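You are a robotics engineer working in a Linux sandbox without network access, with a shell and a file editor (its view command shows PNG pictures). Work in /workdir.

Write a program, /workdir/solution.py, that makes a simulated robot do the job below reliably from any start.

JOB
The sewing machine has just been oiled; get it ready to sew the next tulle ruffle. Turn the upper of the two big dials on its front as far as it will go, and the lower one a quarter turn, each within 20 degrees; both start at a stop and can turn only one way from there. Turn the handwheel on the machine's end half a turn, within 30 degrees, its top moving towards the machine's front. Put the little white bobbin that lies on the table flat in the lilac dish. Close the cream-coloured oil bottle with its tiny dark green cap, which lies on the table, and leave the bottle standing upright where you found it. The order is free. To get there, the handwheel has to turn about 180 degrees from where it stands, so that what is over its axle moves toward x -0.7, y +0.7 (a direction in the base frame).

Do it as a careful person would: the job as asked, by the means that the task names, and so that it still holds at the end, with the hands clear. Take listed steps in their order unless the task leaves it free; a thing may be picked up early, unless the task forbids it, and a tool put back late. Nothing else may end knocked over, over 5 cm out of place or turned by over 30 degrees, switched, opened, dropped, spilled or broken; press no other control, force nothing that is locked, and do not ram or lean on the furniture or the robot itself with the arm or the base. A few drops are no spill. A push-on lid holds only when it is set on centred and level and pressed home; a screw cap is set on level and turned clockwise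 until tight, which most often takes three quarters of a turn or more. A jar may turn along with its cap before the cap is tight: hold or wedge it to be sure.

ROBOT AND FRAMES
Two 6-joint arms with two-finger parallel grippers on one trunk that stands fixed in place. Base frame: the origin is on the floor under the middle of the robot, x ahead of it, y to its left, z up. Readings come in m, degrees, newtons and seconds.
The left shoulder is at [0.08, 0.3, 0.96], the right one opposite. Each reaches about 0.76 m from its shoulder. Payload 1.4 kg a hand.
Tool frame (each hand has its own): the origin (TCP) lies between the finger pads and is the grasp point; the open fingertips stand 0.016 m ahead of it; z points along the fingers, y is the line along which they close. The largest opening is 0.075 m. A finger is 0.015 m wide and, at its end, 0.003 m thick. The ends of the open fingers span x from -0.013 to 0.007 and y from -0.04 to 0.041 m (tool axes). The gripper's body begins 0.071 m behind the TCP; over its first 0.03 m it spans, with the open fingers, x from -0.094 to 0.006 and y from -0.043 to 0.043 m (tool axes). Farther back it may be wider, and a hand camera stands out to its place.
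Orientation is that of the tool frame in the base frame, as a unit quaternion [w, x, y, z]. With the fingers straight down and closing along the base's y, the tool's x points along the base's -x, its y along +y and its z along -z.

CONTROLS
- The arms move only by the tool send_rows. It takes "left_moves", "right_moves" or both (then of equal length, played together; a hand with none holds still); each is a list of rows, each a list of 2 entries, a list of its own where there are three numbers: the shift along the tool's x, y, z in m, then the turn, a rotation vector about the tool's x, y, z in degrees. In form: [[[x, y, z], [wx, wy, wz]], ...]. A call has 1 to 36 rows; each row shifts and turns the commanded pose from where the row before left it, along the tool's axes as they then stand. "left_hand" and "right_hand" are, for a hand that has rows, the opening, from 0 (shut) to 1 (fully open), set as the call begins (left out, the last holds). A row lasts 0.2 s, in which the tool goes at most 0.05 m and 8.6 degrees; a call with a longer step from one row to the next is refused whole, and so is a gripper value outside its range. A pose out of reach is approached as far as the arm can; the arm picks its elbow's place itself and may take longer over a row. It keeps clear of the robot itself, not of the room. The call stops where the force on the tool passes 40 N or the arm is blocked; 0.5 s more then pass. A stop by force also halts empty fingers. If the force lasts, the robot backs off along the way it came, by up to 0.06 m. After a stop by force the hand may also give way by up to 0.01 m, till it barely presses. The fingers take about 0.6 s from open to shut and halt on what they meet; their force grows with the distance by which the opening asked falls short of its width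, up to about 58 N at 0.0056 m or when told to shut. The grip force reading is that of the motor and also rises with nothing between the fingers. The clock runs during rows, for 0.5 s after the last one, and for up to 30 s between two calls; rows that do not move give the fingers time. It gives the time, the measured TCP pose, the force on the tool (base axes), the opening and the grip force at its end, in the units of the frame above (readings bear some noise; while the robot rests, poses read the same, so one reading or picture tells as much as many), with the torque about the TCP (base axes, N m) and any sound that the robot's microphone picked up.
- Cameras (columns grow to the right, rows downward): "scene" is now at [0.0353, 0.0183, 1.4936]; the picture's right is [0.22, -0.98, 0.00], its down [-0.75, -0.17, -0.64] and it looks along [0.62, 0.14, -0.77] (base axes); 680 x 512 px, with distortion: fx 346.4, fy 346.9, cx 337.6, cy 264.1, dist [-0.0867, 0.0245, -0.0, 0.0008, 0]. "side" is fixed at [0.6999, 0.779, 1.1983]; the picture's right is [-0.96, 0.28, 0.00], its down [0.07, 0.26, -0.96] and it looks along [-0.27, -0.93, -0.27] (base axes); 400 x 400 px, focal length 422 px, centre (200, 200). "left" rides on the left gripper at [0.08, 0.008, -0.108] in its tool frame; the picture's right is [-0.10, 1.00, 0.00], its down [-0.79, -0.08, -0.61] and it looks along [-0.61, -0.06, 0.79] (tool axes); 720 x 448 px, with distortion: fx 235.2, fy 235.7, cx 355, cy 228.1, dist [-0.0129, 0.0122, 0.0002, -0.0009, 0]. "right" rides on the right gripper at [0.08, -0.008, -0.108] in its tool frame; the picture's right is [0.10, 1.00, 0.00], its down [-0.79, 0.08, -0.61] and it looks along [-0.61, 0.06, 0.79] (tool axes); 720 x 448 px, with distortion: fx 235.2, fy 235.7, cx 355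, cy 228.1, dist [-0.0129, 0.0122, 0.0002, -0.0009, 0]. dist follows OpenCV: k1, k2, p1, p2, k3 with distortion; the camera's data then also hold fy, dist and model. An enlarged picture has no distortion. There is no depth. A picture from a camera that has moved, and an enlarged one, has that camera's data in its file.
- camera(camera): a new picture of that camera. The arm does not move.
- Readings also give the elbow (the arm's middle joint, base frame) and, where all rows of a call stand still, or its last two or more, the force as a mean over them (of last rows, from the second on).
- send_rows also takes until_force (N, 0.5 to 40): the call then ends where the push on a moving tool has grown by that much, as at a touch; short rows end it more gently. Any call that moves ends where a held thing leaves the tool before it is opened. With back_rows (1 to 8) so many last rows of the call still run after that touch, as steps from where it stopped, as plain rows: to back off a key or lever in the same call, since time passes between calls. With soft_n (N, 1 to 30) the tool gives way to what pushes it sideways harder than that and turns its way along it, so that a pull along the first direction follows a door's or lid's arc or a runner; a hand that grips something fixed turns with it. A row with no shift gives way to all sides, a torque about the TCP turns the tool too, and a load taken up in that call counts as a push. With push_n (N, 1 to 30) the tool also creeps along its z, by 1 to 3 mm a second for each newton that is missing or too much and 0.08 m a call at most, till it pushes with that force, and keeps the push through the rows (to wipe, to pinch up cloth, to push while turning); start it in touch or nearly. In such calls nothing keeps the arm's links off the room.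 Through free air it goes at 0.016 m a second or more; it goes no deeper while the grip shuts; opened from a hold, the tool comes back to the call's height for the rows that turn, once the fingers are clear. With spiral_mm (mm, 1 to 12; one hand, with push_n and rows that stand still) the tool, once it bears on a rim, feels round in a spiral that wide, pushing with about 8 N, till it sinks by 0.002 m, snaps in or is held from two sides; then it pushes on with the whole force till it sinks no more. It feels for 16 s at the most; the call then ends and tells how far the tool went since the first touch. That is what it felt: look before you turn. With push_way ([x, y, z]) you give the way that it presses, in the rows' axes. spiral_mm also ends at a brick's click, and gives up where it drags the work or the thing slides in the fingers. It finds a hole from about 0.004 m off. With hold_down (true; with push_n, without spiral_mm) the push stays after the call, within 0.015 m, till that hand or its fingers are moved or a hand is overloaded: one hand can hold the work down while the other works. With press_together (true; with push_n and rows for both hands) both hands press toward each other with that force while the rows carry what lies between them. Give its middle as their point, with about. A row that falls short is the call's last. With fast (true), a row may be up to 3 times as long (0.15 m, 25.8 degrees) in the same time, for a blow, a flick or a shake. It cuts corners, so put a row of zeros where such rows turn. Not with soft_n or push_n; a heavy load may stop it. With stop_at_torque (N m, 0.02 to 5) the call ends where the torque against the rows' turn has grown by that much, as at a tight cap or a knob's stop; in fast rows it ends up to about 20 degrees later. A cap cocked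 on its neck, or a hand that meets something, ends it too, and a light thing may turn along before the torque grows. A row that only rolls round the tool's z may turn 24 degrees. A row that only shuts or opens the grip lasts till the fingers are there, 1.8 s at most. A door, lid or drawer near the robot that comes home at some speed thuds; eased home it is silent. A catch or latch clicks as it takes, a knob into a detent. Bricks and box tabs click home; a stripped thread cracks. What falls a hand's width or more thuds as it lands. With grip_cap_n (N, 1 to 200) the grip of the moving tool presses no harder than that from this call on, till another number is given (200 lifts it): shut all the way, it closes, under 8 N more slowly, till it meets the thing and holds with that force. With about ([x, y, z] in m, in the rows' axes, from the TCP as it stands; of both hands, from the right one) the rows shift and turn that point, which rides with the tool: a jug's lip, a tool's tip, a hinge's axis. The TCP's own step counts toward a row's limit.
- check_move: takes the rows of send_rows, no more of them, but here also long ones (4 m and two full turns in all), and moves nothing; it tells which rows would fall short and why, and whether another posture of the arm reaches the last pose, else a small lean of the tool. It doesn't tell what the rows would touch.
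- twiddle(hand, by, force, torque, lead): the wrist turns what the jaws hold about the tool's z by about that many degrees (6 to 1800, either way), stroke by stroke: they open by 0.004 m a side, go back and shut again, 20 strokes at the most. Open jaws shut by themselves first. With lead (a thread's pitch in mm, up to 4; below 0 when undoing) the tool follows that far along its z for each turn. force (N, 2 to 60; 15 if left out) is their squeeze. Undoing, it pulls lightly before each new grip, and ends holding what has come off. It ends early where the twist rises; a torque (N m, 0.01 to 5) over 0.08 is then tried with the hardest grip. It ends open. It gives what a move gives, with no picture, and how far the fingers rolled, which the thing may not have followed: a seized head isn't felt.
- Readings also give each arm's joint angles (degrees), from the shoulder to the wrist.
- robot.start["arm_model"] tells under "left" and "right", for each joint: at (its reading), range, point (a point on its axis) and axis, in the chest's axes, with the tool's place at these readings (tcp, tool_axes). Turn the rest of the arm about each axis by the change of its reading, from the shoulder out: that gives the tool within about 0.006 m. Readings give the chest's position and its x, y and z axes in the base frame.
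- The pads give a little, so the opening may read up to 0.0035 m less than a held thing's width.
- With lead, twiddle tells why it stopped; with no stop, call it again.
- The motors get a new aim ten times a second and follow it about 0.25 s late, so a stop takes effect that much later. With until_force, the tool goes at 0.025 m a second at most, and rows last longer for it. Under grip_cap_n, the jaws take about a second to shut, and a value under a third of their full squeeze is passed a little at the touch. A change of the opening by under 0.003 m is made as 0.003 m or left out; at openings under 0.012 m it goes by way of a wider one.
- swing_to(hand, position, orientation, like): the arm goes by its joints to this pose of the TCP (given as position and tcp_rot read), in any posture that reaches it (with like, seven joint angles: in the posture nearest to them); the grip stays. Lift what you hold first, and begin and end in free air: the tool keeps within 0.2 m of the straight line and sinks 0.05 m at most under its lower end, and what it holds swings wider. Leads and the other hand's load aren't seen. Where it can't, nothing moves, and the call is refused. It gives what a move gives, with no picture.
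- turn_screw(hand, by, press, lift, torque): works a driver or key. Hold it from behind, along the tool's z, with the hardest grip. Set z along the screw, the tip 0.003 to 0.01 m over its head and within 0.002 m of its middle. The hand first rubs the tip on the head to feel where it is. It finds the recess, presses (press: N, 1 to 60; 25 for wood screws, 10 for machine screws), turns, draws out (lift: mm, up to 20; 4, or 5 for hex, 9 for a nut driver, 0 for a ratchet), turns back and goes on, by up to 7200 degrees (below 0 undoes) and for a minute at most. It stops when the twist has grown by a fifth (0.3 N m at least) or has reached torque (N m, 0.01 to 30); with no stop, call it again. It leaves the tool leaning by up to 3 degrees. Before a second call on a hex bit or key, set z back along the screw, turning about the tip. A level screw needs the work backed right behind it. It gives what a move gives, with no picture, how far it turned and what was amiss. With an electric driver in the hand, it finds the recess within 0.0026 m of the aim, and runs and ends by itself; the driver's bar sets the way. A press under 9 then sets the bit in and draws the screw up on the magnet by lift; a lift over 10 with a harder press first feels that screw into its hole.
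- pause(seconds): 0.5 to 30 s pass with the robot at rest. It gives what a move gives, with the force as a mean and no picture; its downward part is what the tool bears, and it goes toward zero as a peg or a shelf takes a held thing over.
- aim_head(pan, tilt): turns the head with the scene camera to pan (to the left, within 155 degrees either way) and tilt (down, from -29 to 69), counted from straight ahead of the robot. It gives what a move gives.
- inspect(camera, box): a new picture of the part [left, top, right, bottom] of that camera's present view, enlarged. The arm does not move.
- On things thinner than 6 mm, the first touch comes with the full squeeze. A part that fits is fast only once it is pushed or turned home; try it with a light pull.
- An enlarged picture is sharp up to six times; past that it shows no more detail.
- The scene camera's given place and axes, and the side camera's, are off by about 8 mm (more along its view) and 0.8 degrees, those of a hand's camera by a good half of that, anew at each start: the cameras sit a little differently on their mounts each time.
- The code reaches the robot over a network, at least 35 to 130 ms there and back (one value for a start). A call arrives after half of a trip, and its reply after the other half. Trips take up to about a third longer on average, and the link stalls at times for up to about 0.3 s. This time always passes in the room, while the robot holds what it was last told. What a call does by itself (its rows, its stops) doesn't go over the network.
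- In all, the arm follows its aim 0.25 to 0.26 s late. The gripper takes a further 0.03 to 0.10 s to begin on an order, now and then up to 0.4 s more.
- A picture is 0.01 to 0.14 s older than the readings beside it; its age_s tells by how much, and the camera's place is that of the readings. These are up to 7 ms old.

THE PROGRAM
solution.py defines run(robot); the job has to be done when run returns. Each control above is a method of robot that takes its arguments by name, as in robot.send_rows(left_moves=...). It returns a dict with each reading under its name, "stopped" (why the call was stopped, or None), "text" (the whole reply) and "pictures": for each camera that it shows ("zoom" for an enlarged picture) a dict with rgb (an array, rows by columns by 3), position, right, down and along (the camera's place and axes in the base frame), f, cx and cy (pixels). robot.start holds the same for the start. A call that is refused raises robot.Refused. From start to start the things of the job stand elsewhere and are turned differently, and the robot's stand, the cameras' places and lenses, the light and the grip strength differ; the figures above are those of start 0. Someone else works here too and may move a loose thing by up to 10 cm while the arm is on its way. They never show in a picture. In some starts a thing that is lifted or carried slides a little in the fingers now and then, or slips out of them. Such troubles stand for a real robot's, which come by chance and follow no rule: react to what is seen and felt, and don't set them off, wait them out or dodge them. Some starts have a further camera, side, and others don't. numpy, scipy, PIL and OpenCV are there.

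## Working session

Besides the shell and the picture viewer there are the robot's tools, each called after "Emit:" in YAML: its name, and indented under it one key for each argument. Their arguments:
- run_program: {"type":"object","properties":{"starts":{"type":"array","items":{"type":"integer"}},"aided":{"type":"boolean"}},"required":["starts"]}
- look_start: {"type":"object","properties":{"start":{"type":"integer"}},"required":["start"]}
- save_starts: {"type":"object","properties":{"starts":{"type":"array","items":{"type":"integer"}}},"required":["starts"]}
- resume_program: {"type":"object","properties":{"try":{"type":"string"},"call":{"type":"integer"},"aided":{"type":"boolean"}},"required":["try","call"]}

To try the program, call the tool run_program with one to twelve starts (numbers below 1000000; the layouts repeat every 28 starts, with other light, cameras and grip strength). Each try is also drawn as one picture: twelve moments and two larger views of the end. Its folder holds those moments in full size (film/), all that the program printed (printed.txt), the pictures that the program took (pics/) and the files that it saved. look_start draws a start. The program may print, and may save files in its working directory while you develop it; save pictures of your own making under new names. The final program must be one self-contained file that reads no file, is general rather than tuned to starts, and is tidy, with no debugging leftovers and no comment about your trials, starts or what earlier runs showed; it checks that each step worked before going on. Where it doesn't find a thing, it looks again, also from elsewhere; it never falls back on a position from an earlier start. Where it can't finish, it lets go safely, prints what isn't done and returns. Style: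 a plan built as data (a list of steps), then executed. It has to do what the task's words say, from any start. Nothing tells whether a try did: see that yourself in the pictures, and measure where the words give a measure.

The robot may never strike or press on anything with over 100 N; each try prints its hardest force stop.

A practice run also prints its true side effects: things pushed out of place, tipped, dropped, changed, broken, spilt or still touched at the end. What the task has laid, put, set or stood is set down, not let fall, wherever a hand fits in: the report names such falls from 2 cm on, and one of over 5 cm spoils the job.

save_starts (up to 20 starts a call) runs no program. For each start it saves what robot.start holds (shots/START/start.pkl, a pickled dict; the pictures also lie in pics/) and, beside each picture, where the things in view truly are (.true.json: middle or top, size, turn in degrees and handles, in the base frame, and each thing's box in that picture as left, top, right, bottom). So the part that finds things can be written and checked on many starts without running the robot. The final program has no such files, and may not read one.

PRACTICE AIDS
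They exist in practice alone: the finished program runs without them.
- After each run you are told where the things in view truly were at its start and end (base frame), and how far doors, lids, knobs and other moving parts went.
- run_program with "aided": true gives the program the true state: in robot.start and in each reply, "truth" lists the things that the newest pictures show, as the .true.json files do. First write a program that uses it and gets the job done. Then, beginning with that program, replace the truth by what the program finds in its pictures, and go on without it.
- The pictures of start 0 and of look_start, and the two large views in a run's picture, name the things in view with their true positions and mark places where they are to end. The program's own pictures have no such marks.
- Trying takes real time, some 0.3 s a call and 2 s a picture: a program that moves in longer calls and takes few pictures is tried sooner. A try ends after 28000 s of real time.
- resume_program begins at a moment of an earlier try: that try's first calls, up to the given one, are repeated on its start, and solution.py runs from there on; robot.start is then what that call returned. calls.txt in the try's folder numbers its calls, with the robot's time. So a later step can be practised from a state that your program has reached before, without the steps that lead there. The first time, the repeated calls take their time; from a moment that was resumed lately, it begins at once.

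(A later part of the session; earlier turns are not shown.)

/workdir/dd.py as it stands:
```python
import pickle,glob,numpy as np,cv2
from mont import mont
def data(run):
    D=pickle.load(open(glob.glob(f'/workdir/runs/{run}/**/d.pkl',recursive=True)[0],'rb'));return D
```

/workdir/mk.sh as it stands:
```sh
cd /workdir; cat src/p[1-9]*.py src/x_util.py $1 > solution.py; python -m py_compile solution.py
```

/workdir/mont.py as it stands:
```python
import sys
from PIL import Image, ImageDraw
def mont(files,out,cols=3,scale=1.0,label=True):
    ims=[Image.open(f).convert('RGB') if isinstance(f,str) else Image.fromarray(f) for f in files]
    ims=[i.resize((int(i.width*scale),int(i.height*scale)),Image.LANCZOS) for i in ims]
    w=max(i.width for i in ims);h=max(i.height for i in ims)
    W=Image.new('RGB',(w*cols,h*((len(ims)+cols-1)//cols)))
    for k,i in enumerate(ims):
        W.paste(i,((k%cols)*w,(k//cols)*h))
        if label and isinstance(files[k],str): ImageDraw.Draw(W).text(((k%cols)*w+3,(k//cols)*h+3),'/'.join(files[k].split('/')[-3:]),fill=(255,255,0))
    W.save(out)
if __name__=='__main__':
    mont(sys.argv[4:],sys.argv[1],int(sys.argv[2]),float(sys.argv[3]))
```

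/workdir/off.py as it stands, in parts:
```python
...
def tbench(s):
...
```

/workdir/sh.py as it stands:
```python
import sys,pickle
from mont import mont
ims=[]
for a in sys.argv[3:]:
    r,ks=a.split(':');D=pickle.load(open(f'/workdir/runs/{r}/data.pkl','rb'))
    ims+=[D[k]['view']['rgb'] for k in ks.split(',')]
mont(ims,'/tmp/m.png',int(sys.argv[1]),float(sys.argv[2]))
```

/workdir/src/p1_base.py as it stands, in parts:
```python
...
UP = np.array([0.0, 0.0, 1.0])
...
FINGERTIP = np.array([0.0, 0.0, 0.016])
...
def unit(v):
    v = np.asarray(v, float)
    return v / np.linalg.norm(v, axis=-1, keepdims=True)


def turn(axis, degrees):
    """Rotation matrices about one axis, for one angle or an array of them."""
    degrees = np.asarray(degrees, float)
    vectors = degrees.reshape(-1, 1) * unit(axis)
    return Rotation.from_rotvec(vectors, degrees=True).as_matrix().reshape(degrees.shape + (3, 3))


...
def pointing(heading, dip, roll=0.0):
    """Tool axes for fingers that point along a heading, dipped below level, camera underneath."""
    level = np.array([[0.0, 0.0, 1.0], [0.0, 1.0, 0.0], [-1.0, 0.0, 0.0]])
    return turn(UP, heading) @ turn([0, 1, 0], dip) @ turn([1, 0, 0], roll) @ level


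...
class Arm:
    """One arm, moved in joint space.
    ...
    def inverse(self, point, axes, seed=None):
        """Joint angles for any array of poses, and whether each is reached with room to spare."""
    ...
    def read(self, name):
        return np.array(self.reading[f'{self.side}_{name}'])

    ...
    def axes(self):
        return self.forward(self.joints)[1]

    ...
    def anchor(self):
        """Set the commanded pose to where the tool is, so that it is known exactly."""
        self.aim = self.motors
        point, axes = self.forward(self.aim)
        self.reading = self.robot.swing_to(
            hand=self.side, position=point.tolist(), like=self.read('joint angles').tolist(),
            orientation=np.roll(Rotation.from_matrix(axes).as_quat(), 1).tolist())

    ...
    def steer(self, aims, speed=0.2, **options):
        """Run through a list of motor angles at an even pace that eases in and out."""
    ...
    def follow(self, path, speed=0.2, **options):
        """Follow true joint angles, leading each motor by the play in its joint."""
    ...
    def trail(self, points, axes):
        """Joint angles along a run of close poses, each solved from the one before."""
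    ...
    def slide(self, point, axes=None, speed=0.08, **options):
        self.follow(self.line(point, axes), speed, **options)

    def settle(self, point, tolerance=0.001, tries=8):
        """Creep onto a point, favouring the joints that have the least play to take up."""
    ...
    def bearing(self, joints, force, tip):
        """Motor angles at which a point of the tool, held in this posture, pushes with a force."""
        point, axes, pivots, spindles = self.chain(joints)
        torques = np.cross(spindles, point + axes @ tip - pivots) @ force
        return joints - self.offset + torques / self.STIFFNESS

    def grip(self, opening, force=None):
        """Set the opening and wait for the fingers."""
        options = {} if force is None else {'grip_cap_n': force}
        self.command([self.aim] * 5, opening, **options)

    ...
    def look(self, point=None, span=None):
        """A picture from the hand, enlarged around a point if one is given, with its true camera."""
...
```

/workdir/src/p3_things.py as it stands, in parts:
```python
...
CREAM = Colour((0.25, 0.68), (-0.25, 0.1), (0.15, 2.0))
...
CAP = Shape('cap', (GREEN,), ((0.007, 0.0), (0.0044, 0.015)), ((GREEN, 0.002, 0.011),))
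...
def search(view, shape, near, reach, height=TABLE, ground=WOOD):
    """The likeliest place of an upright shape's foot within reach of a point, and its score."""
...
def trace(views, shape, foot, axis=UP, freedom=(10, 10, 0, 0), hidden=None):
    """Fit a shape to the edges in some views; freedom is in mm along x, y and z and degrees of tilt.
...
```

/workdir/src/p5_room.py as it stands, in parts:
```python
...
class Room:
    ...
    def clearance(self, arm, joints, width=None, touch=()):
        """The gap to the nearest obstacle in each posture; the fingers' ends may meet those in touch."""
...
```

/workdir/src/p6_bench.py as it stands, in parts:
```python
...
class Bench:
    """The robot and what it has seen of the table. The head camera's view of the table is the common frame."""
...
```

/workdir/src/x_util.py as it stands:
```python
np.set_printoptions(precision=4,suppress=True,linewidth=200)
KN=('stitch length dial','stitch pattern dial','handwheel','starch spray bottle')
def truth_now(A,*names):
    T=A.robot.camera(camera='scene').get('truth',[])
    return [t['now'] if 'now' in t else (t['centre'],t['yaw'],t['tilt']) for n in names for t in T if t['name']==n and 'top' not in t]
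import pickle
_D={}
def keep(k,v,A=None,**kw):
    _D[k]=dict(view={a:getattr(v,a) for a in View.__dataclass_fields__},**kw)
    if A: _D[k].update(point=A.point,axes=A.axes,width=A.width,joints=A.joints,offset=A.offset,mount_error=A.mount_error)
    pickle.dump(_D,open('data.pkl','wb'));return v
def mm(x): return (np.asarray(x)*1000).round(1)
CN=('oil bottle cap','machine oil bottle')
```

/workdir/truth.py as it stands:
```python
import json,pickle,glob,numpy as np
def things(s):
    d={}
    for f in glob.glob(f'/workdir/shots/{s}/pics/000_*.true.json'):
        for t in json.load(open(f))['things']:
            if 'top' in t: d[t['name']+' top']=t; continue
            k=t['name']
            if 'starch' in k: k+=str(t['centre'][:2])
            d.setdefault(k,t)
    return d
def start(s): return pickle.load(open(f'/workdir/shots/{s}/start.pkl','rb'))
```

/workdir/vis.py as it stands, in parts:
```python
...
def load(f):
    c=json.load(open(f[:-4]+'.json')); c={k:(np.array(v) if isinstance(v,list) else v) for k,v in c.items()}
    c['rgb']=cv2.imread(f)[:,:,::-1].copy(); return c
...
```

View /tmp/m.png

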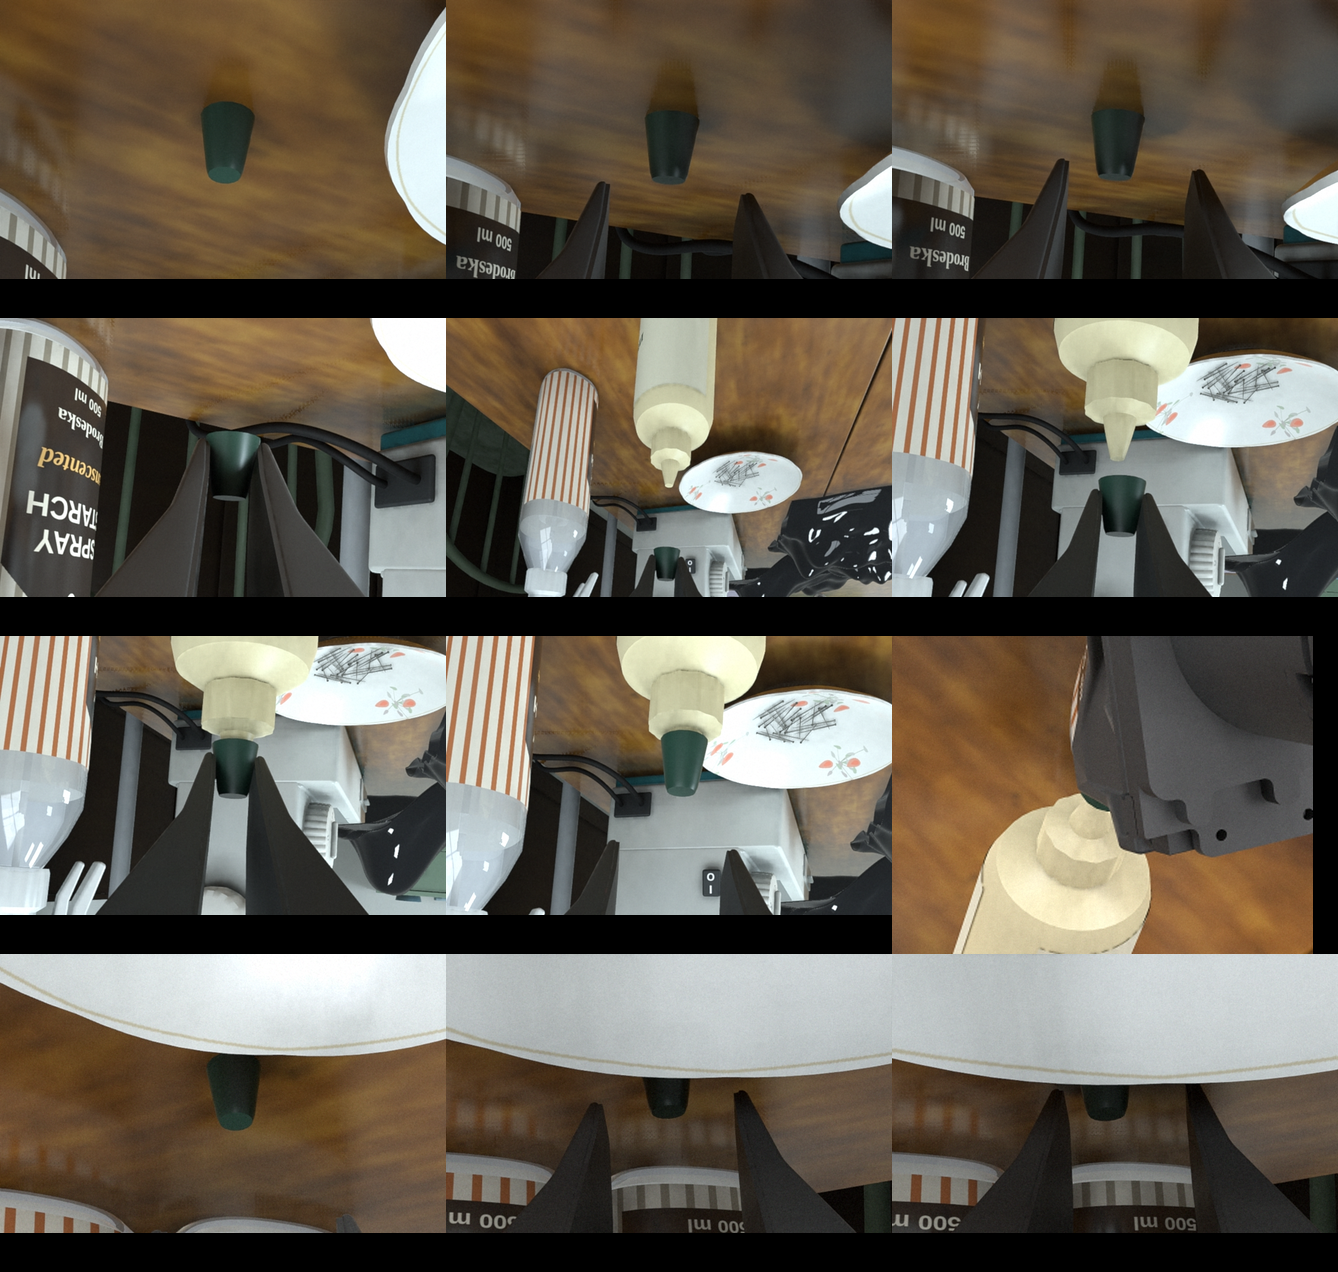

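```bash
cd /workdir; cat >> src/x_util.py <<'E'
_LOG=[];_cmd=Arm.command
def _logged(self,aims,opening=None,**o):
    a0,m0=self.aim.copy(),self.motors
    try: _cmd(self,aims,opening,**o)
    finally:
        _LOG.append((self.side,a0,m0,np.array(aims),self.motors,self.read('wrist_force')));pickle.dump(_LOG,open('log.pkl','wb'))
        extra={k:v for k,v in self.reading.items() if 'sound' in k.lower() and v}
        if extra or 'click' in self.reading['text'] or 'thud' in self.reading['text'] or 'crack' in self.reading['text']: print('SOUND',extra,[l for l in self.reading['text'].split('\n') if any(w in l for w in('click','thud','crack','sound'))])
Arm.command=_logged
def revive(robot,s):
    import types
    st=pickle.load(open(f'/workdir/shots/{s}/start.pkl','rb'));b=Bench(types.SimpleNamespace(start=st));b.robot=robot
    for A in b.arms: A.robot,A.reading=robot,robot.start;A.anchor()
    return b
E
cat > e11.py <<'E'
def run(robot):
    b=revive(robot,0);A=b.arms[1];A.offset=np.array([-1.19,-1.283,1.497,1.206,.144,1.438]);A.mount_error=np.array([-.00165,-.00209,.00121])
    top=np.array([.485,-.1452,.75+.1485]);tip=np.array([-.001,0,.016])
    A.slide(A.point+.03*UP);R=pointing(20,88);A.slide(top+.03*UP-R@tip,R)
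    v=keep('top',A.look(top,.09),A)
    f,sc=search(v,CAP,top,.03,top[2]-.015,CREAM);f,_,sh=trace([v],CAP,f,UP,(10,10,0,0));f,_,sh=trace([v],CAP,f,UP,(10,10,10,0));print(mm(f+.015*UP-top),sc,sh);top=f+.015*UP
    for d in([0,0,.02],[0,0,.01],[0,0,.02],[.005,0,.02],[0,0,.02],[0,.005,.02],[0,0,.015]):
        A.slide(top+d-R@tip,R,.03);e=A.point+A.axes@tip-top-d;print('slide',mm(e),(A.aim-A.motors).round(2),end=' ');n=len(_LOG);print('settle',mm(A.settle(top+d-R@tip,.0007)),len(_LOG)-n,(A.aim-A.motors).round(2))
    v=keep('top2',A.look(top,.09),A);f,_,sh=trace([v],CAP,top-.015*UP,UP,(10,10,10,0));print(mm(f+.015*UP-top),sh);top=f+.015*UP
    A.grip(0,30);A.settle(top+.004*UP-R@tip,.0007);keep('near',A.look(top,.09),A)
    A.slide(top-.002*UP-R@tip,R,.01);print(mm(A.point+A.axes@tip-top),truth_now(A,*CN))
    for F in(4,8,12,16,20,25,30,0):
        q=A.trail([np.r_[top[:2],(A.point+A.axes@tip)[2]]-R@tip],[R])[0];A.steer([A.bearing(q,-F*UP,tip)],.03)
        print(F,mm(A.point+A.axes@tip-top),A.read('wrist_force'),truth_now(A,*CN))
        if F in(8,30): keep('press%d'%F,A.look(top,.09),A)
    A.slide(A.point+.02*UP);keep('after',A.look(top,.09),A);print(truth_now(A,*CN));print(list(A.reading),A.reading['text'][:300])
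E
sh mk.sh e11.py; tail -3 runs/017_start0/calls.txt
```

```text
70 71.4 s send_rows
71 71.5 s inspect
72 71.6 s camera
```

Emit:
resume_program:
  try: "017_start0"
  call: 72
  aided: true

```text
start 0: the program crashed; ended at 75 s after 3 calls; force stops 0; side effects: none; picture: runs/018_start0/film.png
truly, at the start (base frame, m): stitch length dial middle [0.772, 0.103, 0.971], turned to 0.0 degrees (shut 0.0, open 180.0); stitch pattern dial middle [0.77, 0.101, 0.873], turned to 0.0 degrees (shut 0.0, open 180.0); handwheel middle [0.769, -0.012, 0.964], turned to 0.0 degrees (shut 0.0, open 360.0); wound bobbin middle [0.441, 0.151, 0.756], turned -2.0 degrees; lilac dish top [0.396, 0.071, 0.754], turned -142.0 degrees; machine oil bottle middle [0.493, -0.135, 0.818], turned 40.0 degrees; starch spray bottle middle [0.627, -0.172, 0.865], turned 173.0 degrees; lilac dish middle [0.396, 0.071, 0.761], turned -142.0 degrees; starch spray trigger middle [0.63, -0.15, 0.94], turned to -0.0 degrees (shut 0.0, open 22.0); gathered tulle ruffle middle [0.681, 0.338, 0.78], its own corners [[0.586, 0.308, 0.751], [0.715, 0.427, 0.786], [0.722, 0.435, 0.812], [0.605, 0.328, 0.816]], 44% lying open; starch spray bottle middle [0.709, -0.169, 0.865], turned 177.0 degrees; starch spray trigger middle [0.71, -0.148, 0.94], turned to -0.0 degrees (shut 0.0, open 22.0); sewing machine plug middle [0.272, 0.06, 0.668], turned -45.0 degrees; oil bottle cap middle [0.665, -0.085, 0.757], turned -135.0 degrees; flowered saucer middle [0.639, 0.029, 0.764], turned -135.0 degrees; power switch middle [0.746, 0.027, 0.861], turned to 14.0 degrees (shut -14.0, open 14.0)
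truly, at the end (base frame, m): stitch length dial middle [0.772, 0.103, 0.971], turned to 0.0 degrees (shut 0.0, open 180.0); stitch pattern dial middle [0.77, 0.101, 0.873], turned to 0.0 degrees (shut 0.0, open 180.0); handwheel middle [0.769, -0.012, 0.964], turned to 0.0 degrees (shut 0.0, open 360.0); wound bobbin middle [0.441, 0.151, 0.756], turned -2.0 degrees; lilac dish top [0.396, 0.071, 0.754], turned -142.0 degrees; machine oil bottle middle [0.488, -0.135, 0.818], turned 40.0 degrees; oil bottle cap middle [0.489, -0.135, 0.884], turned -94.0 degrees; starch spray trigger middle [0.63, -0.15, 0.94], turned to -0.0 degrees (shut 0.0, open 22.0); starch spray bottle middle [0.627, -0.172, 0.865], turned 173.0 degrees; starch spray trigger middle [0.71, -0.148, 0.94], turned to -0.0 degrees (shut 0.0, open 22.0); starch spray bottle middle [0.709, -0.169, 0.865], turned 177.0 degrees; flowered saucer middle [0.639, 0.029, 0.764], turned -135.0 degrees; lilac dish middle [0.396, 0.071, 0.761], turned -142.0 degrees; power switch middle [0.746, 0.027, 0.861], turned to 14.0 degrees (shut -14.0, open 14.0); bobbin winder middle [0.782, 0.05, 1.029], slid to 0.0 (shut 0.0, open 0.008); winder shaft middle [0.791, 0.041, 1.03], turned to -0.0 degrees (shut 0.0, open 360.0)
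truly, parts that move: stitch length dial turns from 0 (shut) to 180 (open) degrees: 0 at the start, 0 to 0 on the way, 0 at the end; stitch pattern dial turns from 0 (shut) to 180 (open) degrees: 0 at the start, 0 to 0 on the way, 0 at the end; handwheel turns from 0 (shut) to 360 (open) degrees: 0 at the start, 0 to 0 on the way, 0 at the end; starch spray trigger turns from 0 (shut) to 22 (open) degrees: -0 at the start, -0 to -0 on the way, -0 at the end; starch spray trigger turns from 0 (shut) to 22 (open) degrees: -0 at the start, -0 to -0 on the way, -0 at the end; power switch turns from -14 (shut) to 14 (open) degrees: 14 at the start, 14 to 14 on the way, 14 at the end; bobbin winder slides from 0 (shut) to 8 (open) mm: 0 at the start, 0 to 0 on the way, 0 at the end; winder shaft turns from 0 (shut) to 360 (open) degrees: -0 at the start, -0 to -0 on the way, -0 at the end
Traceback (most recent call last):
  File "solution.py", line 1185, in run
    A.slide(A.point+.03*UP);R=pointing(20,88);A.slide(top+.03*UP-R@tip,R)
                                              ~~~~~~~^^^^^^^^^^^^^^^^^^^^
  File "solution.py", line 347, in slide
    self.follow(self.line(point, axes), speed, **options)
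                ~~~~~~~~~^^^^^^^^^^^^^
  File "solution.py", line 344, in line
    return self.trail(start + share * (point - start), rotation_matrix(share * twist) @ facing)
           ~~~~~~~~~~^^^^^^^^^^^^^^^^^^^^^^^^^^^^^^^^^^^^^^^^^^^^^^^^^^^^^^^^^^^^^^^^^^^^^^^^^^
  File "solution.py", line 334, in trail
    raise Trouble(f'the {self.side} arm cannot reach {np.round(point, 3)}')
<run_path>.Trouble: the right arm cannot reach [ 0.484 -0.146  0.944]
```

```bash
cd /workdir; cat > t27.py <<'E'
exec(open('off.py').read())
seen=set()
for s in range(28):
    b,f=tbench(s);p=f('machine oil bottle');o=[]
    for A in b.arms:
        r=[]
        for h in(.13,.16):
          best=[]
          for dip in(90,85,80,75,70,65,60):
            R=turn(UP,np.arange(-180,180,10))@pointing(0,dip);q,ok=A.inverse(p+h*UP-R@FINGERTIP,R);ok&=b.room.clearance(A,q,.02,('oil bottle',))>.01
            if ok.sum()>1: r.append('%d(x%d)'%(dip,ok.sum()));break
          else: r.append('-')
        o.append(A.side[0]+':'+'/'.join(r))
    print(s,p[:2],*o,end=' || ' if s%2==0 else '\n')
E
python t27.py
```

```text
0 [ 0.493 -0.135] l:-/- r:90(x15)/90(x8) || 1 [0.407 0.071] l:90(x16)/90(x19) r:75(x12)/75(x5)
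2 [ 0.4   -0.037] l:90(x10)/90(x4) r:90(x24)/90(x22) || 3 [ 0.395 -0.03 ] l:90(x12)/90(x6) r:90(x24)/90(x21)
4 [ 0.455 -0.016] l:90(x3)/75(x7) r:90(x8)/90(x2) || 5 [ 0.396 -0.091] l:75(x9)/70(x11) r:90(x24)/90(x24)
6 [ 0.507 -0.11 ] l:-/- r:90(x8)/90(x2) || 7 [0.372 0.001] l:90(x24)/90(x20) r:90(x24)/90(x18)
8 [0.356 0.028] l:90(x24)/90(x24) r:90(x24)/90(x15) || 9 [0.352 0.057] l:90(x25)/90(x25) r:90(x15)/90(x9)
10 [0.419 0.016] l:90(x17)/90(x9) r:90(x10)/90(x4) || 11 [ 0.445 -0.049] l:75(x3)/70(x9) r:90(x8)/90(x6)
12 [ 0.322 -0.039] l:90(x24)/90(x24) r:90(x24)/90(x24) || 13 [ 0.468 -0.027] l:70(x11)/70(x8) r:90(x3)/75(x14)
14 [0.391 0.059] l:90(x18)/90(x20) r:90(x4)/75(x14) || 15 [0.358 0.021] l:90(x24)/90(x24) r:90(x24)/90(x16)
16 [ 0.425 -0.018] l:90(x8)/90(x3) r:90(x15)/90(x9) || 17 [ 0.346 -0.076] l:90(x12)/90(x6) r:90(x24)/90(x24)
18 [ 0.346 -0.036] l:90(x24)/90(x15) r:90(x24)/90(x24) || 19 [ 0.39  -0.008] l:90(x21)/90(x11) r:90(x24)/90(x15)
20 [0.402 0.001] l:90(x19)/90(x11) r:90(x18)/90(x10) || 21 [0.362 0.033] l:90(x24)/90(x24) r:90(x24)/90(x12)
22 [ 0.435 -0.039] l:90(x3)/75(x7) r:90(x10)/90(x7) || 23 [ 0.385 -0.029] l:90(x15)/90(x8) r:90(x25)/90(x25)
24 [ 0.43  -0.007] l:90(x9)/90(x3) r:90(x11)/90(x6) || 25 [0.438 0.025] l:90(x13)/90(x7) r:90(x5)/75(x11)
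26 [ 0.31  -0.076] l:90(x21)/90(x12) r:90(x24)/90(x24) || 27 [ 0.333 -0.104] l:90(x7)/90(x2) r:90(x16)/90(x22)
```

```bash
cd /workdir; python - <<'E'
p=open('e11.py').read()
p=p.replace("A.slide(A.point+.03*UP);R=pointing(20,88);A.slide(top+.03*UP-R@tip,R)","A.slide(A.point+.01*UP);Rs=turn(UP,np.arange(-100,100,10))@pointing(0,85);q,ok=A.inverse(top+.022*UP-Rs@tip,Rs);k=np.flatnonzero(ok);k=k[np.abs(q[k,5]).argmin()];R=Rs[k];print(k*10-100,q[k]);A.follow(q[k])")
open('e11.py','w').write(p)
E
sh mk.sh e11.py
```

```text
(no output)
```

Emit:
resume_program:
  try: "017_start0"
  call: 72
  aided: true

```text
start 0: the program ran to its end; ended at 157 s after 76 calls; force stops 0; side effects: none; picture: runs/019_start0/film.png
truly, at the start (base frame, m): stitch length dial middle [0.772, 0.103, 0.971], turned to 0.0 degrees (shut 0.0, open 180.0); stitch pattern dial middle [0.77, 0.101, 0.873], turned to 0.0 degrees (shut 0.0, open 180.0); handwheel middle [0.769, -0.012, 0.964], turned to 0.0 degrees (shut 0.0, open 360.0); wound bobbin middle [0.441, 0.151, 0.756], turned -2.0 degrees; lilac dish top [0.396, 0.071, 0.754], turned -142.0 degrees; machine oil bottle middle [0.493, -0.135, 0.818], turned 40.0 degrees; starch spray bottle middle [0.627, -0.172, 0.865], turned 173.0 degrees; lilac dish middle [0.396, 0.071, 0.761], turned -142.0 degrees; starch spray trigger middle [0.63, -0.15, 0.94], turned to -0.0 degrees (shut 0.0, open 22.0); gathered tulle ruffle middle [0.681, 0.338, 0.78], its own corners [[0.586, 0.308, 0.751], [0.715, 0.427, 0.786], [0.722, 0.435, 0.812], [0.605, 0.328, 0.816]], 44% lying open; starch spray bottle middle [0.709, -0.169, 0.865], turned 177.0 degrees; starch spray trigger middle [0.71, -0.148, 0.94], turned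 to -0.0 degrees (shut 0.0, open 22.0); sewing machine plug middle [0.272, 0.06, 0.668], turned -45.0 degrees; oil bottle cap middle [0.665, -0.085, 0.757], turned -135.0 degrees; flowered saucer middle [0.639, 0.029, 0.764], turned -135.0 degrees; power switch middle [0.746, 0.027, 0.861], turned to 14.0 degrees (shut -14.0, open 14.0)
truly, at the end (base frame, m): stitch length dial middle [0.772, 0.103, 0.971], turned to 0.0 degrees (shut 0.0, open 180.0); stitch pattern dial middle [0.77, 0.101, 0.873], turned to 0.0 degrees (shut 0.0, open 180.0); handwheel middle [0.769, -0.012, 0.964], turned to 0.0 degrees (shut 0.0, open 360.0); wound bobbin middle [0.441, 0.151, 0.756], turned -2.0 degrees; lilac dish top [0.396, 0.071, 0.754], turned -142.0 degrees; machine oil bottle middle [0.488, -0.135, 0.818], turned 40.0 degrees; oil bottle cap middle [0.488, -0.135, 0.883], turned -94.0 degrees; starch spray trigger middle [0.63, -0.15, 0.94], turned to -0.0 degrees (shut 0.0, open 22.0); starch spray bottle middle [0.627, -0.172, 0.865], turned 173.0 degrees; starch spray trigger middle [0.71, -0.148, 0.94], turned to -0.0 degrees (shut 0.0, open 22.0); starch spray bottle middle [0.709, -0.169, 0.865], turned 177.0 degrees; sewing pin middle [0.638, 0.001, 0.757], turned 176.0 degrees; sewing pin middle [0.632, 0.005, 0.757], turned -8.0 degrees; sewing pin middle [0.634, 0.015, 0.757], turned -165.0 degrees; sewing pin middle [0.623, 0.024, 0.757], turned -3.0 degrees; sewing pin middle [0.638, 0.011, 0.758], turned 55.0 degrees
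truly, parts that move: stitch length dial turns from 0 (shut) to 180 (open) degrees: 0 at the start, 0 to 0 on the way, 0 at the end; stitch pattern dial turns from 0 (shut) to 180 (open) degrees: 0 at the start, 0 to 0 on the way, 0 at the end; handwheel turns from 0 (shut) to 360 (open) degrees: 0 at the start, 0 to 0 on the way, 0 at the end; starch spray trigger turns from 0 (shut) to 22 (open) degrees: -0 at the start, -0 to -0 on the way, -0 at the end; starch spray trigger turns from 0 (shut) to 22 (open) degrees: -0 at the start, -0 to -0 on the way, -0 at the end; power switch turns from -14 (shut) to 14 (open) degrees: 14 at the start, 14 to 14 on the way, 14 at the end; bobbin winder slides from 0 (shut) to 8 (open) mm: 0 at the start, 0 to 0 on the way, 0 at the end; winder shaft turns from 0 (shut) to 360 (open) degrees: -0 at the start, -0 to -0 on the way, -0 at the end
1 -0.03] settle [-0.2 -0.1 -0.2] 2 [ 0.01 -0.2  -1.13  0.66  0.04 -0.09]
slide [-0.3 -0.7  0.4] [-0.01  0.62 -0.43  0.12 -0.03  0.18] settle [1.5 1.7 5.6] 8 [-0.05  0.59 -1.25  0.6  -0.01  0.05]
slide [ 0.  -0.4  1.1] [-0.1   0.21  0.49 -0.43  0.17 -0.32] settle [-1.   0.3  1.6] 8 [-0.06  0.1  -1.08  0.74  0.25 -0.02]
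slide [-1.3 -0.7 -3.6] [ 0.13 -0.95  0.24 -0.32  0.09  0.38] settle [-0.4 -0.3 -0.2] 1 [ 0.17 -0.26 -1.5   0.65  0.08  0.07]
slide [-0.6 -1.3  1.8] [ 0.24  1.59 -1.87  0.98  0.04  0.25] settle [-0.4  0.7 -1.4] 8 [-0.01  0.1  -0.17  0.08  0.01  0.16]
slide [-1.   0.4 -4. ] [-0.19 -1.52  1.19 -0.85 -0.14 -0.49] settle [-0.2 -0.2 -0.1] 1 [-0.23 -1.02  0.09 -0.15 -0.15 -0.44]
[ 0.7 -0.4  1.3] 1.0
[ 0.7 -0.2  2.3] [([0.488, -0.135, 0.883], -94.0, 0), ([0.488, -0.135, 0.818], 40.0, 0)]
4 [0.1 0.  1.6] [-0.6  0.4  3.5] [([0.488, -0.135, 0.883], -94.0, 0), ([0.488, -0.135, 0.818], 40.0, 0)]
8 [0.5 0.2 0.7] [-3.2 -1.2  6.5] [([0.488, -0.135, 0.883], -94.0, 0), ([0.488, -0.135, 0.818], 40.0, 0)]
12 [ 0.4  0.2 -0.1] [ 1.3  0.9 11.8] [([0.488, -0.135, 0.883], -94.0, 0), ([0.488, -0.135, 0.818], 40.0, 0)]
16 [ 0.3  0.1 -0.8] [-1.8 -2.2 14.9] [([0.488, -0.135, 0.883], -94.0, 1), ([0.488, -0.135, 0.818], 40.0, 0)]
20 [ 0.3  0.2 -1.6] [-3.3 -2.  18.2] [([0.488, -0.135, 0.883], -94.0, 1), ([0.488, -0.135, 0.818], 40.0, 0)]
25 [ 0.   0.2 -2.9] [-0.9  0.1 23.8] [([0.488, -0.135, 0.883], -94.0, 1), ([0.488, -0.135, 0.818], 40.0, 0)]
30 [-1.1 -0.1 -5.6] [-1.9 -0.5 27.8] [([0.488, -0.135, 0.883], -94.0, 1), ([0.488, -0.135, 0.818], 40.0, 0)]
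0 [0.2 0.4 1.9] [-0.6 -0.1  2.3] [([0.488, -0.135, 0.883], -94.0, 0), ([0.488, -0.135, 0.818], 40.0, 0)]
[([0.488, -0.135, 0.883], -94.0, 0), ([0.488, -0.135, 0.818], 40.0, 0)]
['stopped', 'text', 'time_s', 'left_position', 'left_tcp_rot', 'left_wrist_force', 'left_wrist_torque', 'left_gripper_width', 'left_grasp_force', 'left_joint angles', 'left_elbow', 'right_position', 'right_tcp_rot', 'right_wrist_force', 'right_wrist_torque', 'right_gripper_width', 'right_grasp_force', 'right_joint angles', 'right_elbow', "right joints allow a turn about the tool's z of", 'chest position', 'chest axes', 'head pan, tilt', 'truth', 'pictures'] time_s: 157.0
left_position: [0.2895, 0.575, 1.1043]
left_tcp_rot: [0.639, -0.302, 0.64, 0.302]
left_wrist_force: [-1.2, -0.6, -0.2]
left_wrist_torque: [0.02, 0.01, -0.03]
left_gripper_width: 0.075
left_grasp_force: 0.1
left_joint angles: [-49.9, -35.3, 0.0, 145.2, -19.7, 90.6, 0.0]
left_elbow: [-0.
```

```bash
cd /workdir; head -7 runs/019_start0/printed.txt | cut -c1-200; grep -n SOUND runs/019_start0/printed.txt runs/017_start0/printed.txt; python sh.py 3 .62 019_start0:top,top2,near,press8,press30,after; python - <<'E'
import pickle,numpy as np
np.set_printoptions(precision=2,suppress=True,linewidth=200)
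L=pickle.load(open('/workdir/runs/019_start0/log.pkl','rb'))
for s,a0,m0,aims,m,F in L[2:32]: print(len(aims),'daim',(aims[-1]-a0)[:5],'dm',(m-m0)[:5],'lead',(aims[-1]-m)[:5])
E
```

```text
20 [19.9982 51.5426 39.5157 83.9381 89.997   0.0022]
[ 2.2  3.2 -5.8] 0.6735422015190125 1.0
slide [-0.2 -0.5 -0.6] [ 0.19  0.95 -0.67  0.47  0.18  0.19] settle [-0.1 -0.4 -0.4] 2 [ 0.19  0.4   0.17 -0.23  0.13  0.09]
slide [-1.  -0.6 -3.5] [ 0.05 -1.04  0.41 -0.38  0.11 -0.03] settle [-0.2 -0.1 -0.2] 2 [ 0.01 -0.2  -1.13  0.66  0.04 -0.09]
slide [-0.3 -0.7  0.4] [-0.01  0.62 -0.43  0.12 -0.03  0.18] settle [1.5 1.7 5.6] 8 [-0.05  0.59 -1.25  0.6  -0.01  0.05]
slide [ 0.  -0.4  1.1] [-0.1   0.21  0.49 -0.43  0.17 -0.32] settle [-1.   0.3  1.6] 8 [-0.06  0.1  -1.08  0.74  0.25 -0.02]
slide [-1.3 -0.7 -3.6] [ 0.13 -0.95  0.24 -0.32  0.09  0.38] settle [-0.4 -0.3 -0.2] 1 [ 0.17 -0.26 -1.5   0.65  0.08  0.07]
4 daim [ 0.57  0.71  1.1  -1.52  0.42] dm [ 0.26  0.47  1.28 -1.72  0.28] lead [ 0.19  0.95 -0.67  0.47  0.18]
3 daim [ 0.05 -0.02 -0.15  0.02 -0.03] dm [ 0.02  0.14 -0.2   0.19  0.01] lead [ 0.22  0.8  -0.62  0.3   0.14]
3 daim [ 0.04 -0.03 -0.19  0.01 -0.02] dm [ 0.07  0.37 -0.97  0.54 -0.01] lead [ 0.19  0.4   0.17 -0.23  0.13]
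5 daim [-0.23 -1.75  4.1  -3.   -0.11] dm [-0.09 -0.31  3.86 -2.85 -0.09] lead [ 0.05 -1.04  0.41 -0.38  0.11]
3 daim [ 0.13 -0.41 -0.73 -0.05 -0.03] dm [ 0.08 -0.29 -0.77  0.14  0.1 ] lead [ 0.1  -1.16  0.46 -0.58 -0.01]
3 daim [-0.1   0.04  0.43 -0.03  0.04] dm [-0.02 -0.91  2.01 -1.27 -0.01] lead [ 0.01 -0.2  -1.13  0.66  0.04]
5 daim [-0.09  2.16 -4.07  3.35 -0.07] dm [-0.07  1.34 -4.77  3.9   0.01] lead [-0.01  0.62 -0.43  0.12 -0.03]
3 daim [ 0.22  0.05  0.   -0.39 -0.13] dm [ 0.1   0.04  0.02 -0.55 -0.02] lead [ 0.11  0.64 -0.45  0.28 -0.15]
3 daim [-0.24 -0.01  0.05  0.41  0.07] dm [-0.18  0.03  0.61  0.29 -0.17] lead [ 0.05  0.6  -1.    0.4   0.09]
3 daim [ 0.17 -0.13 -0.62  0.14 -0.08] dm [ 0.14  0.04 -1.39  0.59  0.09] lead [ 0.08  0.43 -0.23 -0.04 -0.09]
3 daim [-0.18  0.35  0.69 -0.04  0.06] dm [-0.06  0.23  0.69 -0.17  0.1 ] lead [-0.05  0.54 -0.23  0.08 -0.13]
3 daim [ 0.24 -0.13 -0.49  0.14 -0.1 ] dm [ 0.1   0.25 -0.29  0.19 -0.01] lead [ 0.1   0.17 -0.43  0.04 -0.21]
3 daim [-0.29 -0.24 -0.54  0.29  0.07] dm [-0.14 -0.11 -0.21  0.09 -0.08] lead [-0.05  0.04 -0.76  0.24 -0.06]
3 daim [ 0.25 -0.08 -0.18 -0.1  -0.14] dm [ 0.05 -0.01 -0.99  0.22 -0.21] lead [ 0.15 -0.03  0.04 -0.08  0.01]
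3 daim [-0.34  0.66  0.82 -0.13  0.19] dm [-0.13  0.04  2.11 -0.81  0.21] lead [-0.05  0.59 -1.25  0.6  -0.01]
5 daim [-0.13  1.96 -4.28  1.78  0.27] dm [-0.08  2.34 -6.02  2.81  0.08] lead [-0.1   0.21  0.49 -0.43  0.17]
3 daim [ 0.26  0.23  0.19 -0.17 -0.07] dm [ 0.07  0.28  0.52 -0.34  0.01] lead [ 0.09  0.16  0.17 -0.26  0.1 ]
3 daim [ 0.01 -0.83 -0.94  0.68  0.  ] dm [ 0.08 -0.63 -1.38  0.95  0.11] lead [ 0.02 -0.03  0.61 -0.53 -0.01]
3 daim [-0.19  0.69  1.49 -1.06  0.05] dm [-0.07  0.59  2.59 -2.01 -0.01] lead [-0.1   0.06 -0.49  0.41  0.05]
3 daim [ 0.16 -0.72 -1.61  1.3  -0.05] dm [ 0.06 -0.49 -1.18  1.22 -0.12] lead [-0.   -0.17 -0.92  0.49  0.13]
3 daim [-0.21  0.45  0.22 -0.91  0.1 ] dm [-0.08 -0.02 -0.01 -0.8   0.05] lead [-0.14  0.3  -0.69  0.38  0.18]
3 daim [ 0.12  0.29  0.3   0.53 -0.03] dm [-0.01  0.15  0.22  0.7  -0.02] lead [-0.01  0.44 -0.61  0.21  0.17]
3 daim [ 0.15 -0.04 -0.27 -0.46 -0.03] dm [ 0.11  0.18 -0.21 -0.5   0.03] lead [ 0.04  0.22 -0.67  0.25  0.11]
3 daim [-0.25 -0.18 -0.34  0.59  0.12] dm [-0.15 -0.05  0.07  0.1  -0.02] lead [-0.06  0.1  -1.08  0.74  0.25]
7 daim [ 0.46 -3.33  6.1  -2.9  -0.16] dm [ 0.27 -2.28  4.78 -1.83  0.01] lead [ 0.13 -0.95  0.24 -0.32  0.09]
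3 daim [ 0.04 -0.39 -0.7  -0.1  -0.02] dm [ 0.   -1.09  1.03 -1.07 -0.  ] lead [ 0.17 -0.26 -1.5   0.65  0.08]
5 daim [ 0.52  2.25 -1.48  1.12  0.06] dm [ 0.45  0.4  -1.11  0.8   0.1 ] lead [ 0.24  1.59 -1.87  0.98  0.04]
3 daim [ 0.12  0.31 -0.16 -1.09 -0.11] dm [ 0.17  1.42 -0.91 -0.74 -0.01] lead [ 0.19  0.48 -1.12  0.63 -0.06]
3 daim [-0.3  -0.4  -1.15  1.92  0.13] dm [-0.13 -0.21 -1.22  1.89  0.02] lead [ 0.02  0.29 -1.05  0.66  0.05]
3 daim [ 0.21  0.38  0.27  0.04 -0.11] dm [ 0.1   0.12 -0.15  0.37 -0.01] lead [ 0.13  0.55 -0.64  0.34 -0.05]
```

View /tmp/m.png

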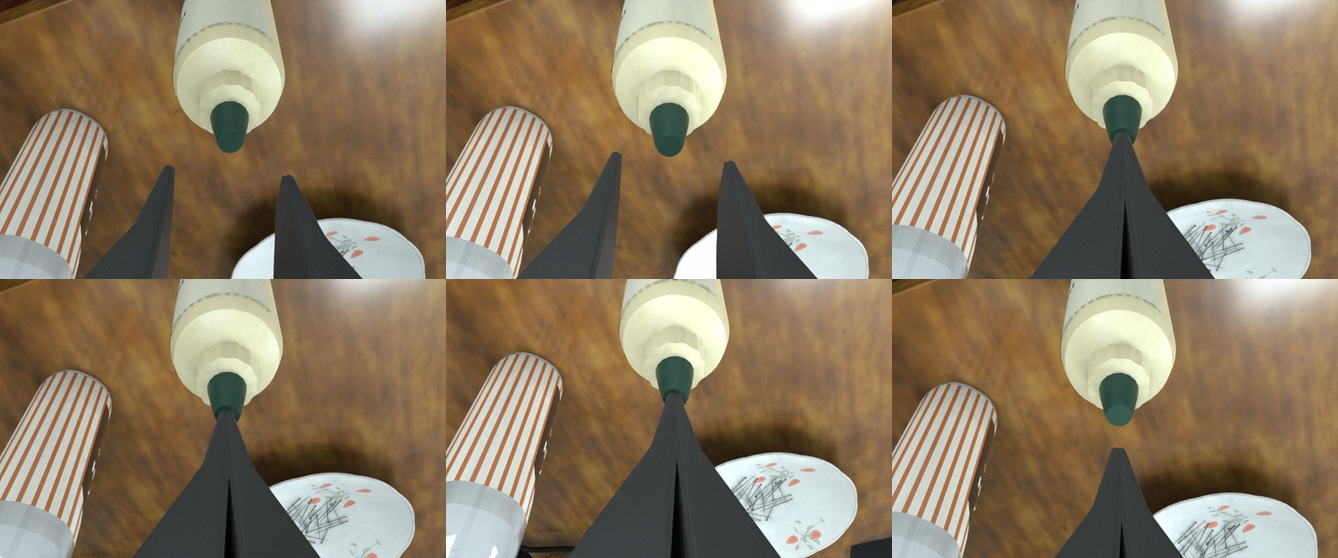

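```bash
cd /workdir; cat > e12.py <<'E'
def run(robot):
    b=revive(robot,0);A=b.arms[1];A.offset=np.array([-1.19,-1.283,1.497,1.206,.144,1.438]);A.mount_error=np.array([-.00165,-.00209,.00121])
    tip=np.array([-.001,0,.016]);R=pointing(20,85);A.grip(.03)
    top=A.point+A.axes@tip-.02*UP;v=A.look(top,.09)
    f,sc=search(v,CAP,top,.03,top[2]-.015,CREAM);f,_,sh=trace([v],CAP,f,UP,(10,10,0,0));f,_,sh=trace([v],CAP,f,UP,(10,10,10,0));print(mm(f+.015*UP-top),sc,sh);top=f+.015*UP
    A.slide(top-.011*UP-R@tip,R,.02);print(mm(A.point+A.axes@tip-top));A.grip(0,15);print('grip',A.width,truth_now(A,*CN));keep('grip',A.look(top,.09),A)
    p=A.point
    for h in(.004,.008,.012,.006,0,-.002):
        A.slide(p+h*UP,R,.02);print(h,mm(A.point-p),A.read('wrist_force'),A.width,truth_now(A,*CN))
    A.reading=robot.twiddle(hand='right',by=120,force=15,lead=1.5);print(A.reading['text'][:300].split('time_s')[0],A.reading['stopped'],truth_now(A,*CN))
    A.reading=robot.twiddle(hand='right',by=360,force=15,lead=1.5);print([l for l in A.reading['text'].split('\n') if not l.startswith(('left','right_','chest','head'))],A.reading['stopped'],truth_now(A,*CN))
    A.anchor();keep('tw',A.look(top,.09),A);A.grip(.03);A.slide(A.point+.022*UP)
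    A.anchor();p0=A.read('position')
    for name,d in(('radial',A.axes.T@unit([1,.36,0])*.0006),('down',A.axes.T@-UP*.0006)):
        for sg in(-1,1):
            o=[]
            for i in range(10):
                A.reading=robot.send_rows(right_moves=[[list(sg*d),[0,0,0]],[[0,0,0],[0,0,0]]]);e=(A.read('position')-p0)
                o.append('%.1f,%.1f|%.1f'%(e@unit([1,.36,0])*1e3,e[2]*1e3,A.read('joint angles')[3]))
            print(name,sg,*o)
E
sh mk.sh e12.py
```

```text
(no output)
```

```bash
cd /workdir; tail -2 runs/019_start0/calls.txt; head -3 runs/019_start0/calls.txt
```

```text
147 157.1 s inspect
148 157.2 s camera
1 0.8 s swing_to
2 2.4 s send_rows
3 6.4 s send_rows
```

Emit:
resume_program:
  try: "019_start0"
  call: 148
  aided: true

```text
start 0: the program ran to its end; ended at 241 s after 69 calls; force stops 0; side effects: none; picture: runs/020_start0/film.png
truly, at the start (base frame, m): stitch length dial middle [0.772, 0.103, 0.971], turned to 0.0 degrees (shut 0.0, open 180.0); stitch pattern dial middle [0.77, 0.101, 0.873], turned to 0.0 degrees (shut 0.0, open 180.0); handwheel middle [0.769, -0.012, 0.964], turned to 0.0 degrees (shut 0.0, open 360.0); wound bobbin middle [0.441, 0.151, 0.756], turned -2.0 degrees; lilac dish top [0.396, 0.071, 0.754], turned -142.0 degrees; machine oil bottle middle [0.493, -0.135, 0.818], turned 40.0 degrees; starch spray bottle middle [0.627, -0.172, 0.865], turned 173.0 degrees; lilac dish middle [0.396, 0.071, 0.761], turned -142.0 degrees; starch spray trigger middle [0.63, -0.15, 0.94], turned to -0.0 degrees (shut 0.0, open 22.0); gathered tulle ruffle middle [0.681, 0.338, 0.78], its own corners [[0.586, 0.308, 0.751], [0.715, 0.427, 0.786], [0.722, 0.435, 0.812], [0.605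, 0.328, 0.816]], 44% lying open; starch spray bottle middle [0.709, -0.169, 0.865], turned 177.0 degrees; starch spray trigger middle [0.71, -0.148, 0.94], turned to -0.0 degrees (shut 0.0, open 22.0); sewing machine plug middle [0.272, 0.06, 0.668], turned -45.0 degrees; oil bottle cap middle [0.665, -0.085, 0.757], turned -135.0 degrees; flowered saucer middle [0.639, 0.029, 0.764], turned -135.0 degrees; power switch middle [0.746, 0.027, 0.861], turned to 14.0 degrees (shut -14.0, open 14.0)
truly, at the end (base frame, m): stitch length dial middle [0.772, 0.103, 0.971], turned to 0.0 degrees (shut 0.0, open 180.0); stitch pattern dial middle [0.77, 0.101, 0.873], turned to 0.0 degrees (shut 0.0, open 180.0); handwheel middle [0.769, -0.012, 0.964], turned to 0.0 degrees (shut 0.0, open 360.0); wound bobbin middle [0.441, 0.151, 0.756], turned -2.0 degrees; lilac dish top [0.396, 0.071, 0.754], turned -142.0 degrees; machine oil bottle middle [0.501, -0.125, 0.818], turned -45.0 degrees; oil bottle cap middle [0.501, -0.125, 0.883], turned 162.0 degrees; starch spray trigger middle [0.63, -0.15, 0.94], turned to -0.0 degrees (shut 0.0, open 22.0); starch spray bottle middle [0.627, -0.172, 0.865], turned 173.0 degrees; starch spray trigger middle [0.71, -0.148, 0.94], turned to -0.0 degrees (shut 0.0, open 22.0); starch spray bottle middle [0.709, -0.169, 0.865], turned 177.0 degrees; sewing pin middle [0.638, 0.001, 0.757], turned 176.0 degrees; sewing pin middle [0.632, 0.005, 0.757], turned -8.0 degrees; sewing pin middle [0.643, 0.009, 0.757], turned 2.0 degrees; sewing pin middle [0.642, 0.012, 0.757], turned 5.0 degrees; flowered saucer middle [0.639, 0.029, 0.764], turned -135.0 degrees
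truly, parts that move: stitch length dial turns from 0 (shut) to 180 (open) degrees: 0 at the start, 0 to 0 on the way, 0 at the end; stitch pattern dial turns from 0 (shut) to 180 (open) degrees: 0 at the start, 0 to 0 on the way, 0 at the end; handwheel turns from 0 (shut) to 360 (open) degrees: 0 at the start, 0 to 0 on the way, 0 at the end; starch spray trigger turns from 0 (shut) to 22 (open) degrees: -0 at the start, -0 to -0 on the way, -0 at the end; starch spray trigger turns from 0 (shut) to 22 (open) degrees: -0 at the start, -0 to -0 on the way, -0 at the end; power switch turns from -14 (shut) to 14 (open) degrees: 14 at the start, 14 to 14 on the way, 14 at the end; bobbin winder slides from 0 (shut) to 8 (open) mm: 0 at the start, 0 to 0 on the way, 0 at the end; winder shaft turns from 0 (shut) to 360 (open) degrees: -0 at the start, -0 to -0 on the way, -0 at the end
[-0.4  1.3 -2.2] 0.7203665375709534 1.0
[ -1.2  -0.2 -13.8]
grip 0.0117 [([0.489, -0.135, 0.883], -92.0, 0), ([0.489, -0.135, 0.819], 42.0, 0)]
0.004 [-0.9 -0.7  1.5] [-6.8 -2.2  0. ] 0.0117 [([0.488, -0.136, 0.885], -92.0, 0), ([0.488, -0.136, 0.82], 43.0, 0)]
0.008 [-0.2 -0.1  4.9] [-6.8 -4.2 -2.5] 0.0117 [([0.489, -0.136, 0.888], -92.0, 0), ([0.489, -0.135, 0.824], 43.0, 0)]
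0.012 [ 0.1  0.4 10.5] [6.7 2.2 0.6] 0.0117 [([0.489, -0.135, 0.893], -91.0, 0), ([0.489, -0.134, 0.829], 43.0, 0)]
0.006 [ 0.2 -0.3  3.7] [ 4.8  1.6 -0.5] 0.0117 [([0.488, -0.136, 0.886], -91.0, 0), ([0.488, -0.136, 0.822], 43.0, 0)]
0 [-0.8 -1.2 -0. ] [7.9 3.3 1.4] 0.0117 [([0.487, -0.136, 0.883], -91.0, 0), ([0.487, -0.136, 0.819], 43.0, 0)]
-0.002 [-0.9 -0.4 -0.1] [8.3 3.  3.4] 0.0117 [([0.487, -0.136, 0.883], -91.0, 0), ([0.487, -0.136, 0.819], 43.0, 0)]
 the grip shut on nothing [([0.498, -0.126, 0.883], 163.0, 1), ([0.499, -0.125, 0.819], -45.0, 1)]
['time_s: 197.1', 'fingers rolled: 0.0', 'strokes: 0', 'stopped: the jaws are shut, and hold nothing'] the jaws are shut, and hold nothing [([0.498, -0.126, 0.883], 162.0, 1), ([0.499, -0.125, 0.819], -45.0, 1)]
radial -1 -0.5,-0.5|69.5 -0.5,-0.5|69.5 -0.5,-0.5|69.5 -2.5,-3.9|70.2 -2.5,-3.9|70.2 -3.9,-5.8|70.9 -3.9,-5.8|70.9 -4.9,-6.3|71.1 -5.2,-6.3|71.4 -5.3,-6.3|71.5
radial 1 -5.3,-6.3|71.5 -5.3,-6.2|71.5 -5.3,-6.3|71.5 -5.4,-6.2|71.4 -5.4,-6.1|71.4 -3.4,-3.1|70.9 -3.4,-3.3|70.9 -3.0,-2.6|70.7 -2.2,-1.8|70.5 -0.9,0.3|70.0
down -1 -0.8,1.0|69.9 -0.7,1.0|69.9 -0.5,2.0|69.7 -0.8,2.1|69.7 -0.8,2.1|69.7 -1.6,1.9|69.6 -1.9,2.6|69.5 -1.9,2.6|69.5 -2.0,3.1|69.4 -0.9,5.6|68.9
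down 1 -0.8,5.4|68.9 -0.8,5.4|68.9 -0.7,5.4|68.8 -0.6,5.4|68.8 -0.5,5.3|68.9 -0.5,5.2|68.9 0.3,5.2|68.9 0.3,5.1|68.9 0.0,3.6|69.3 0.0,3.5|69.3
```

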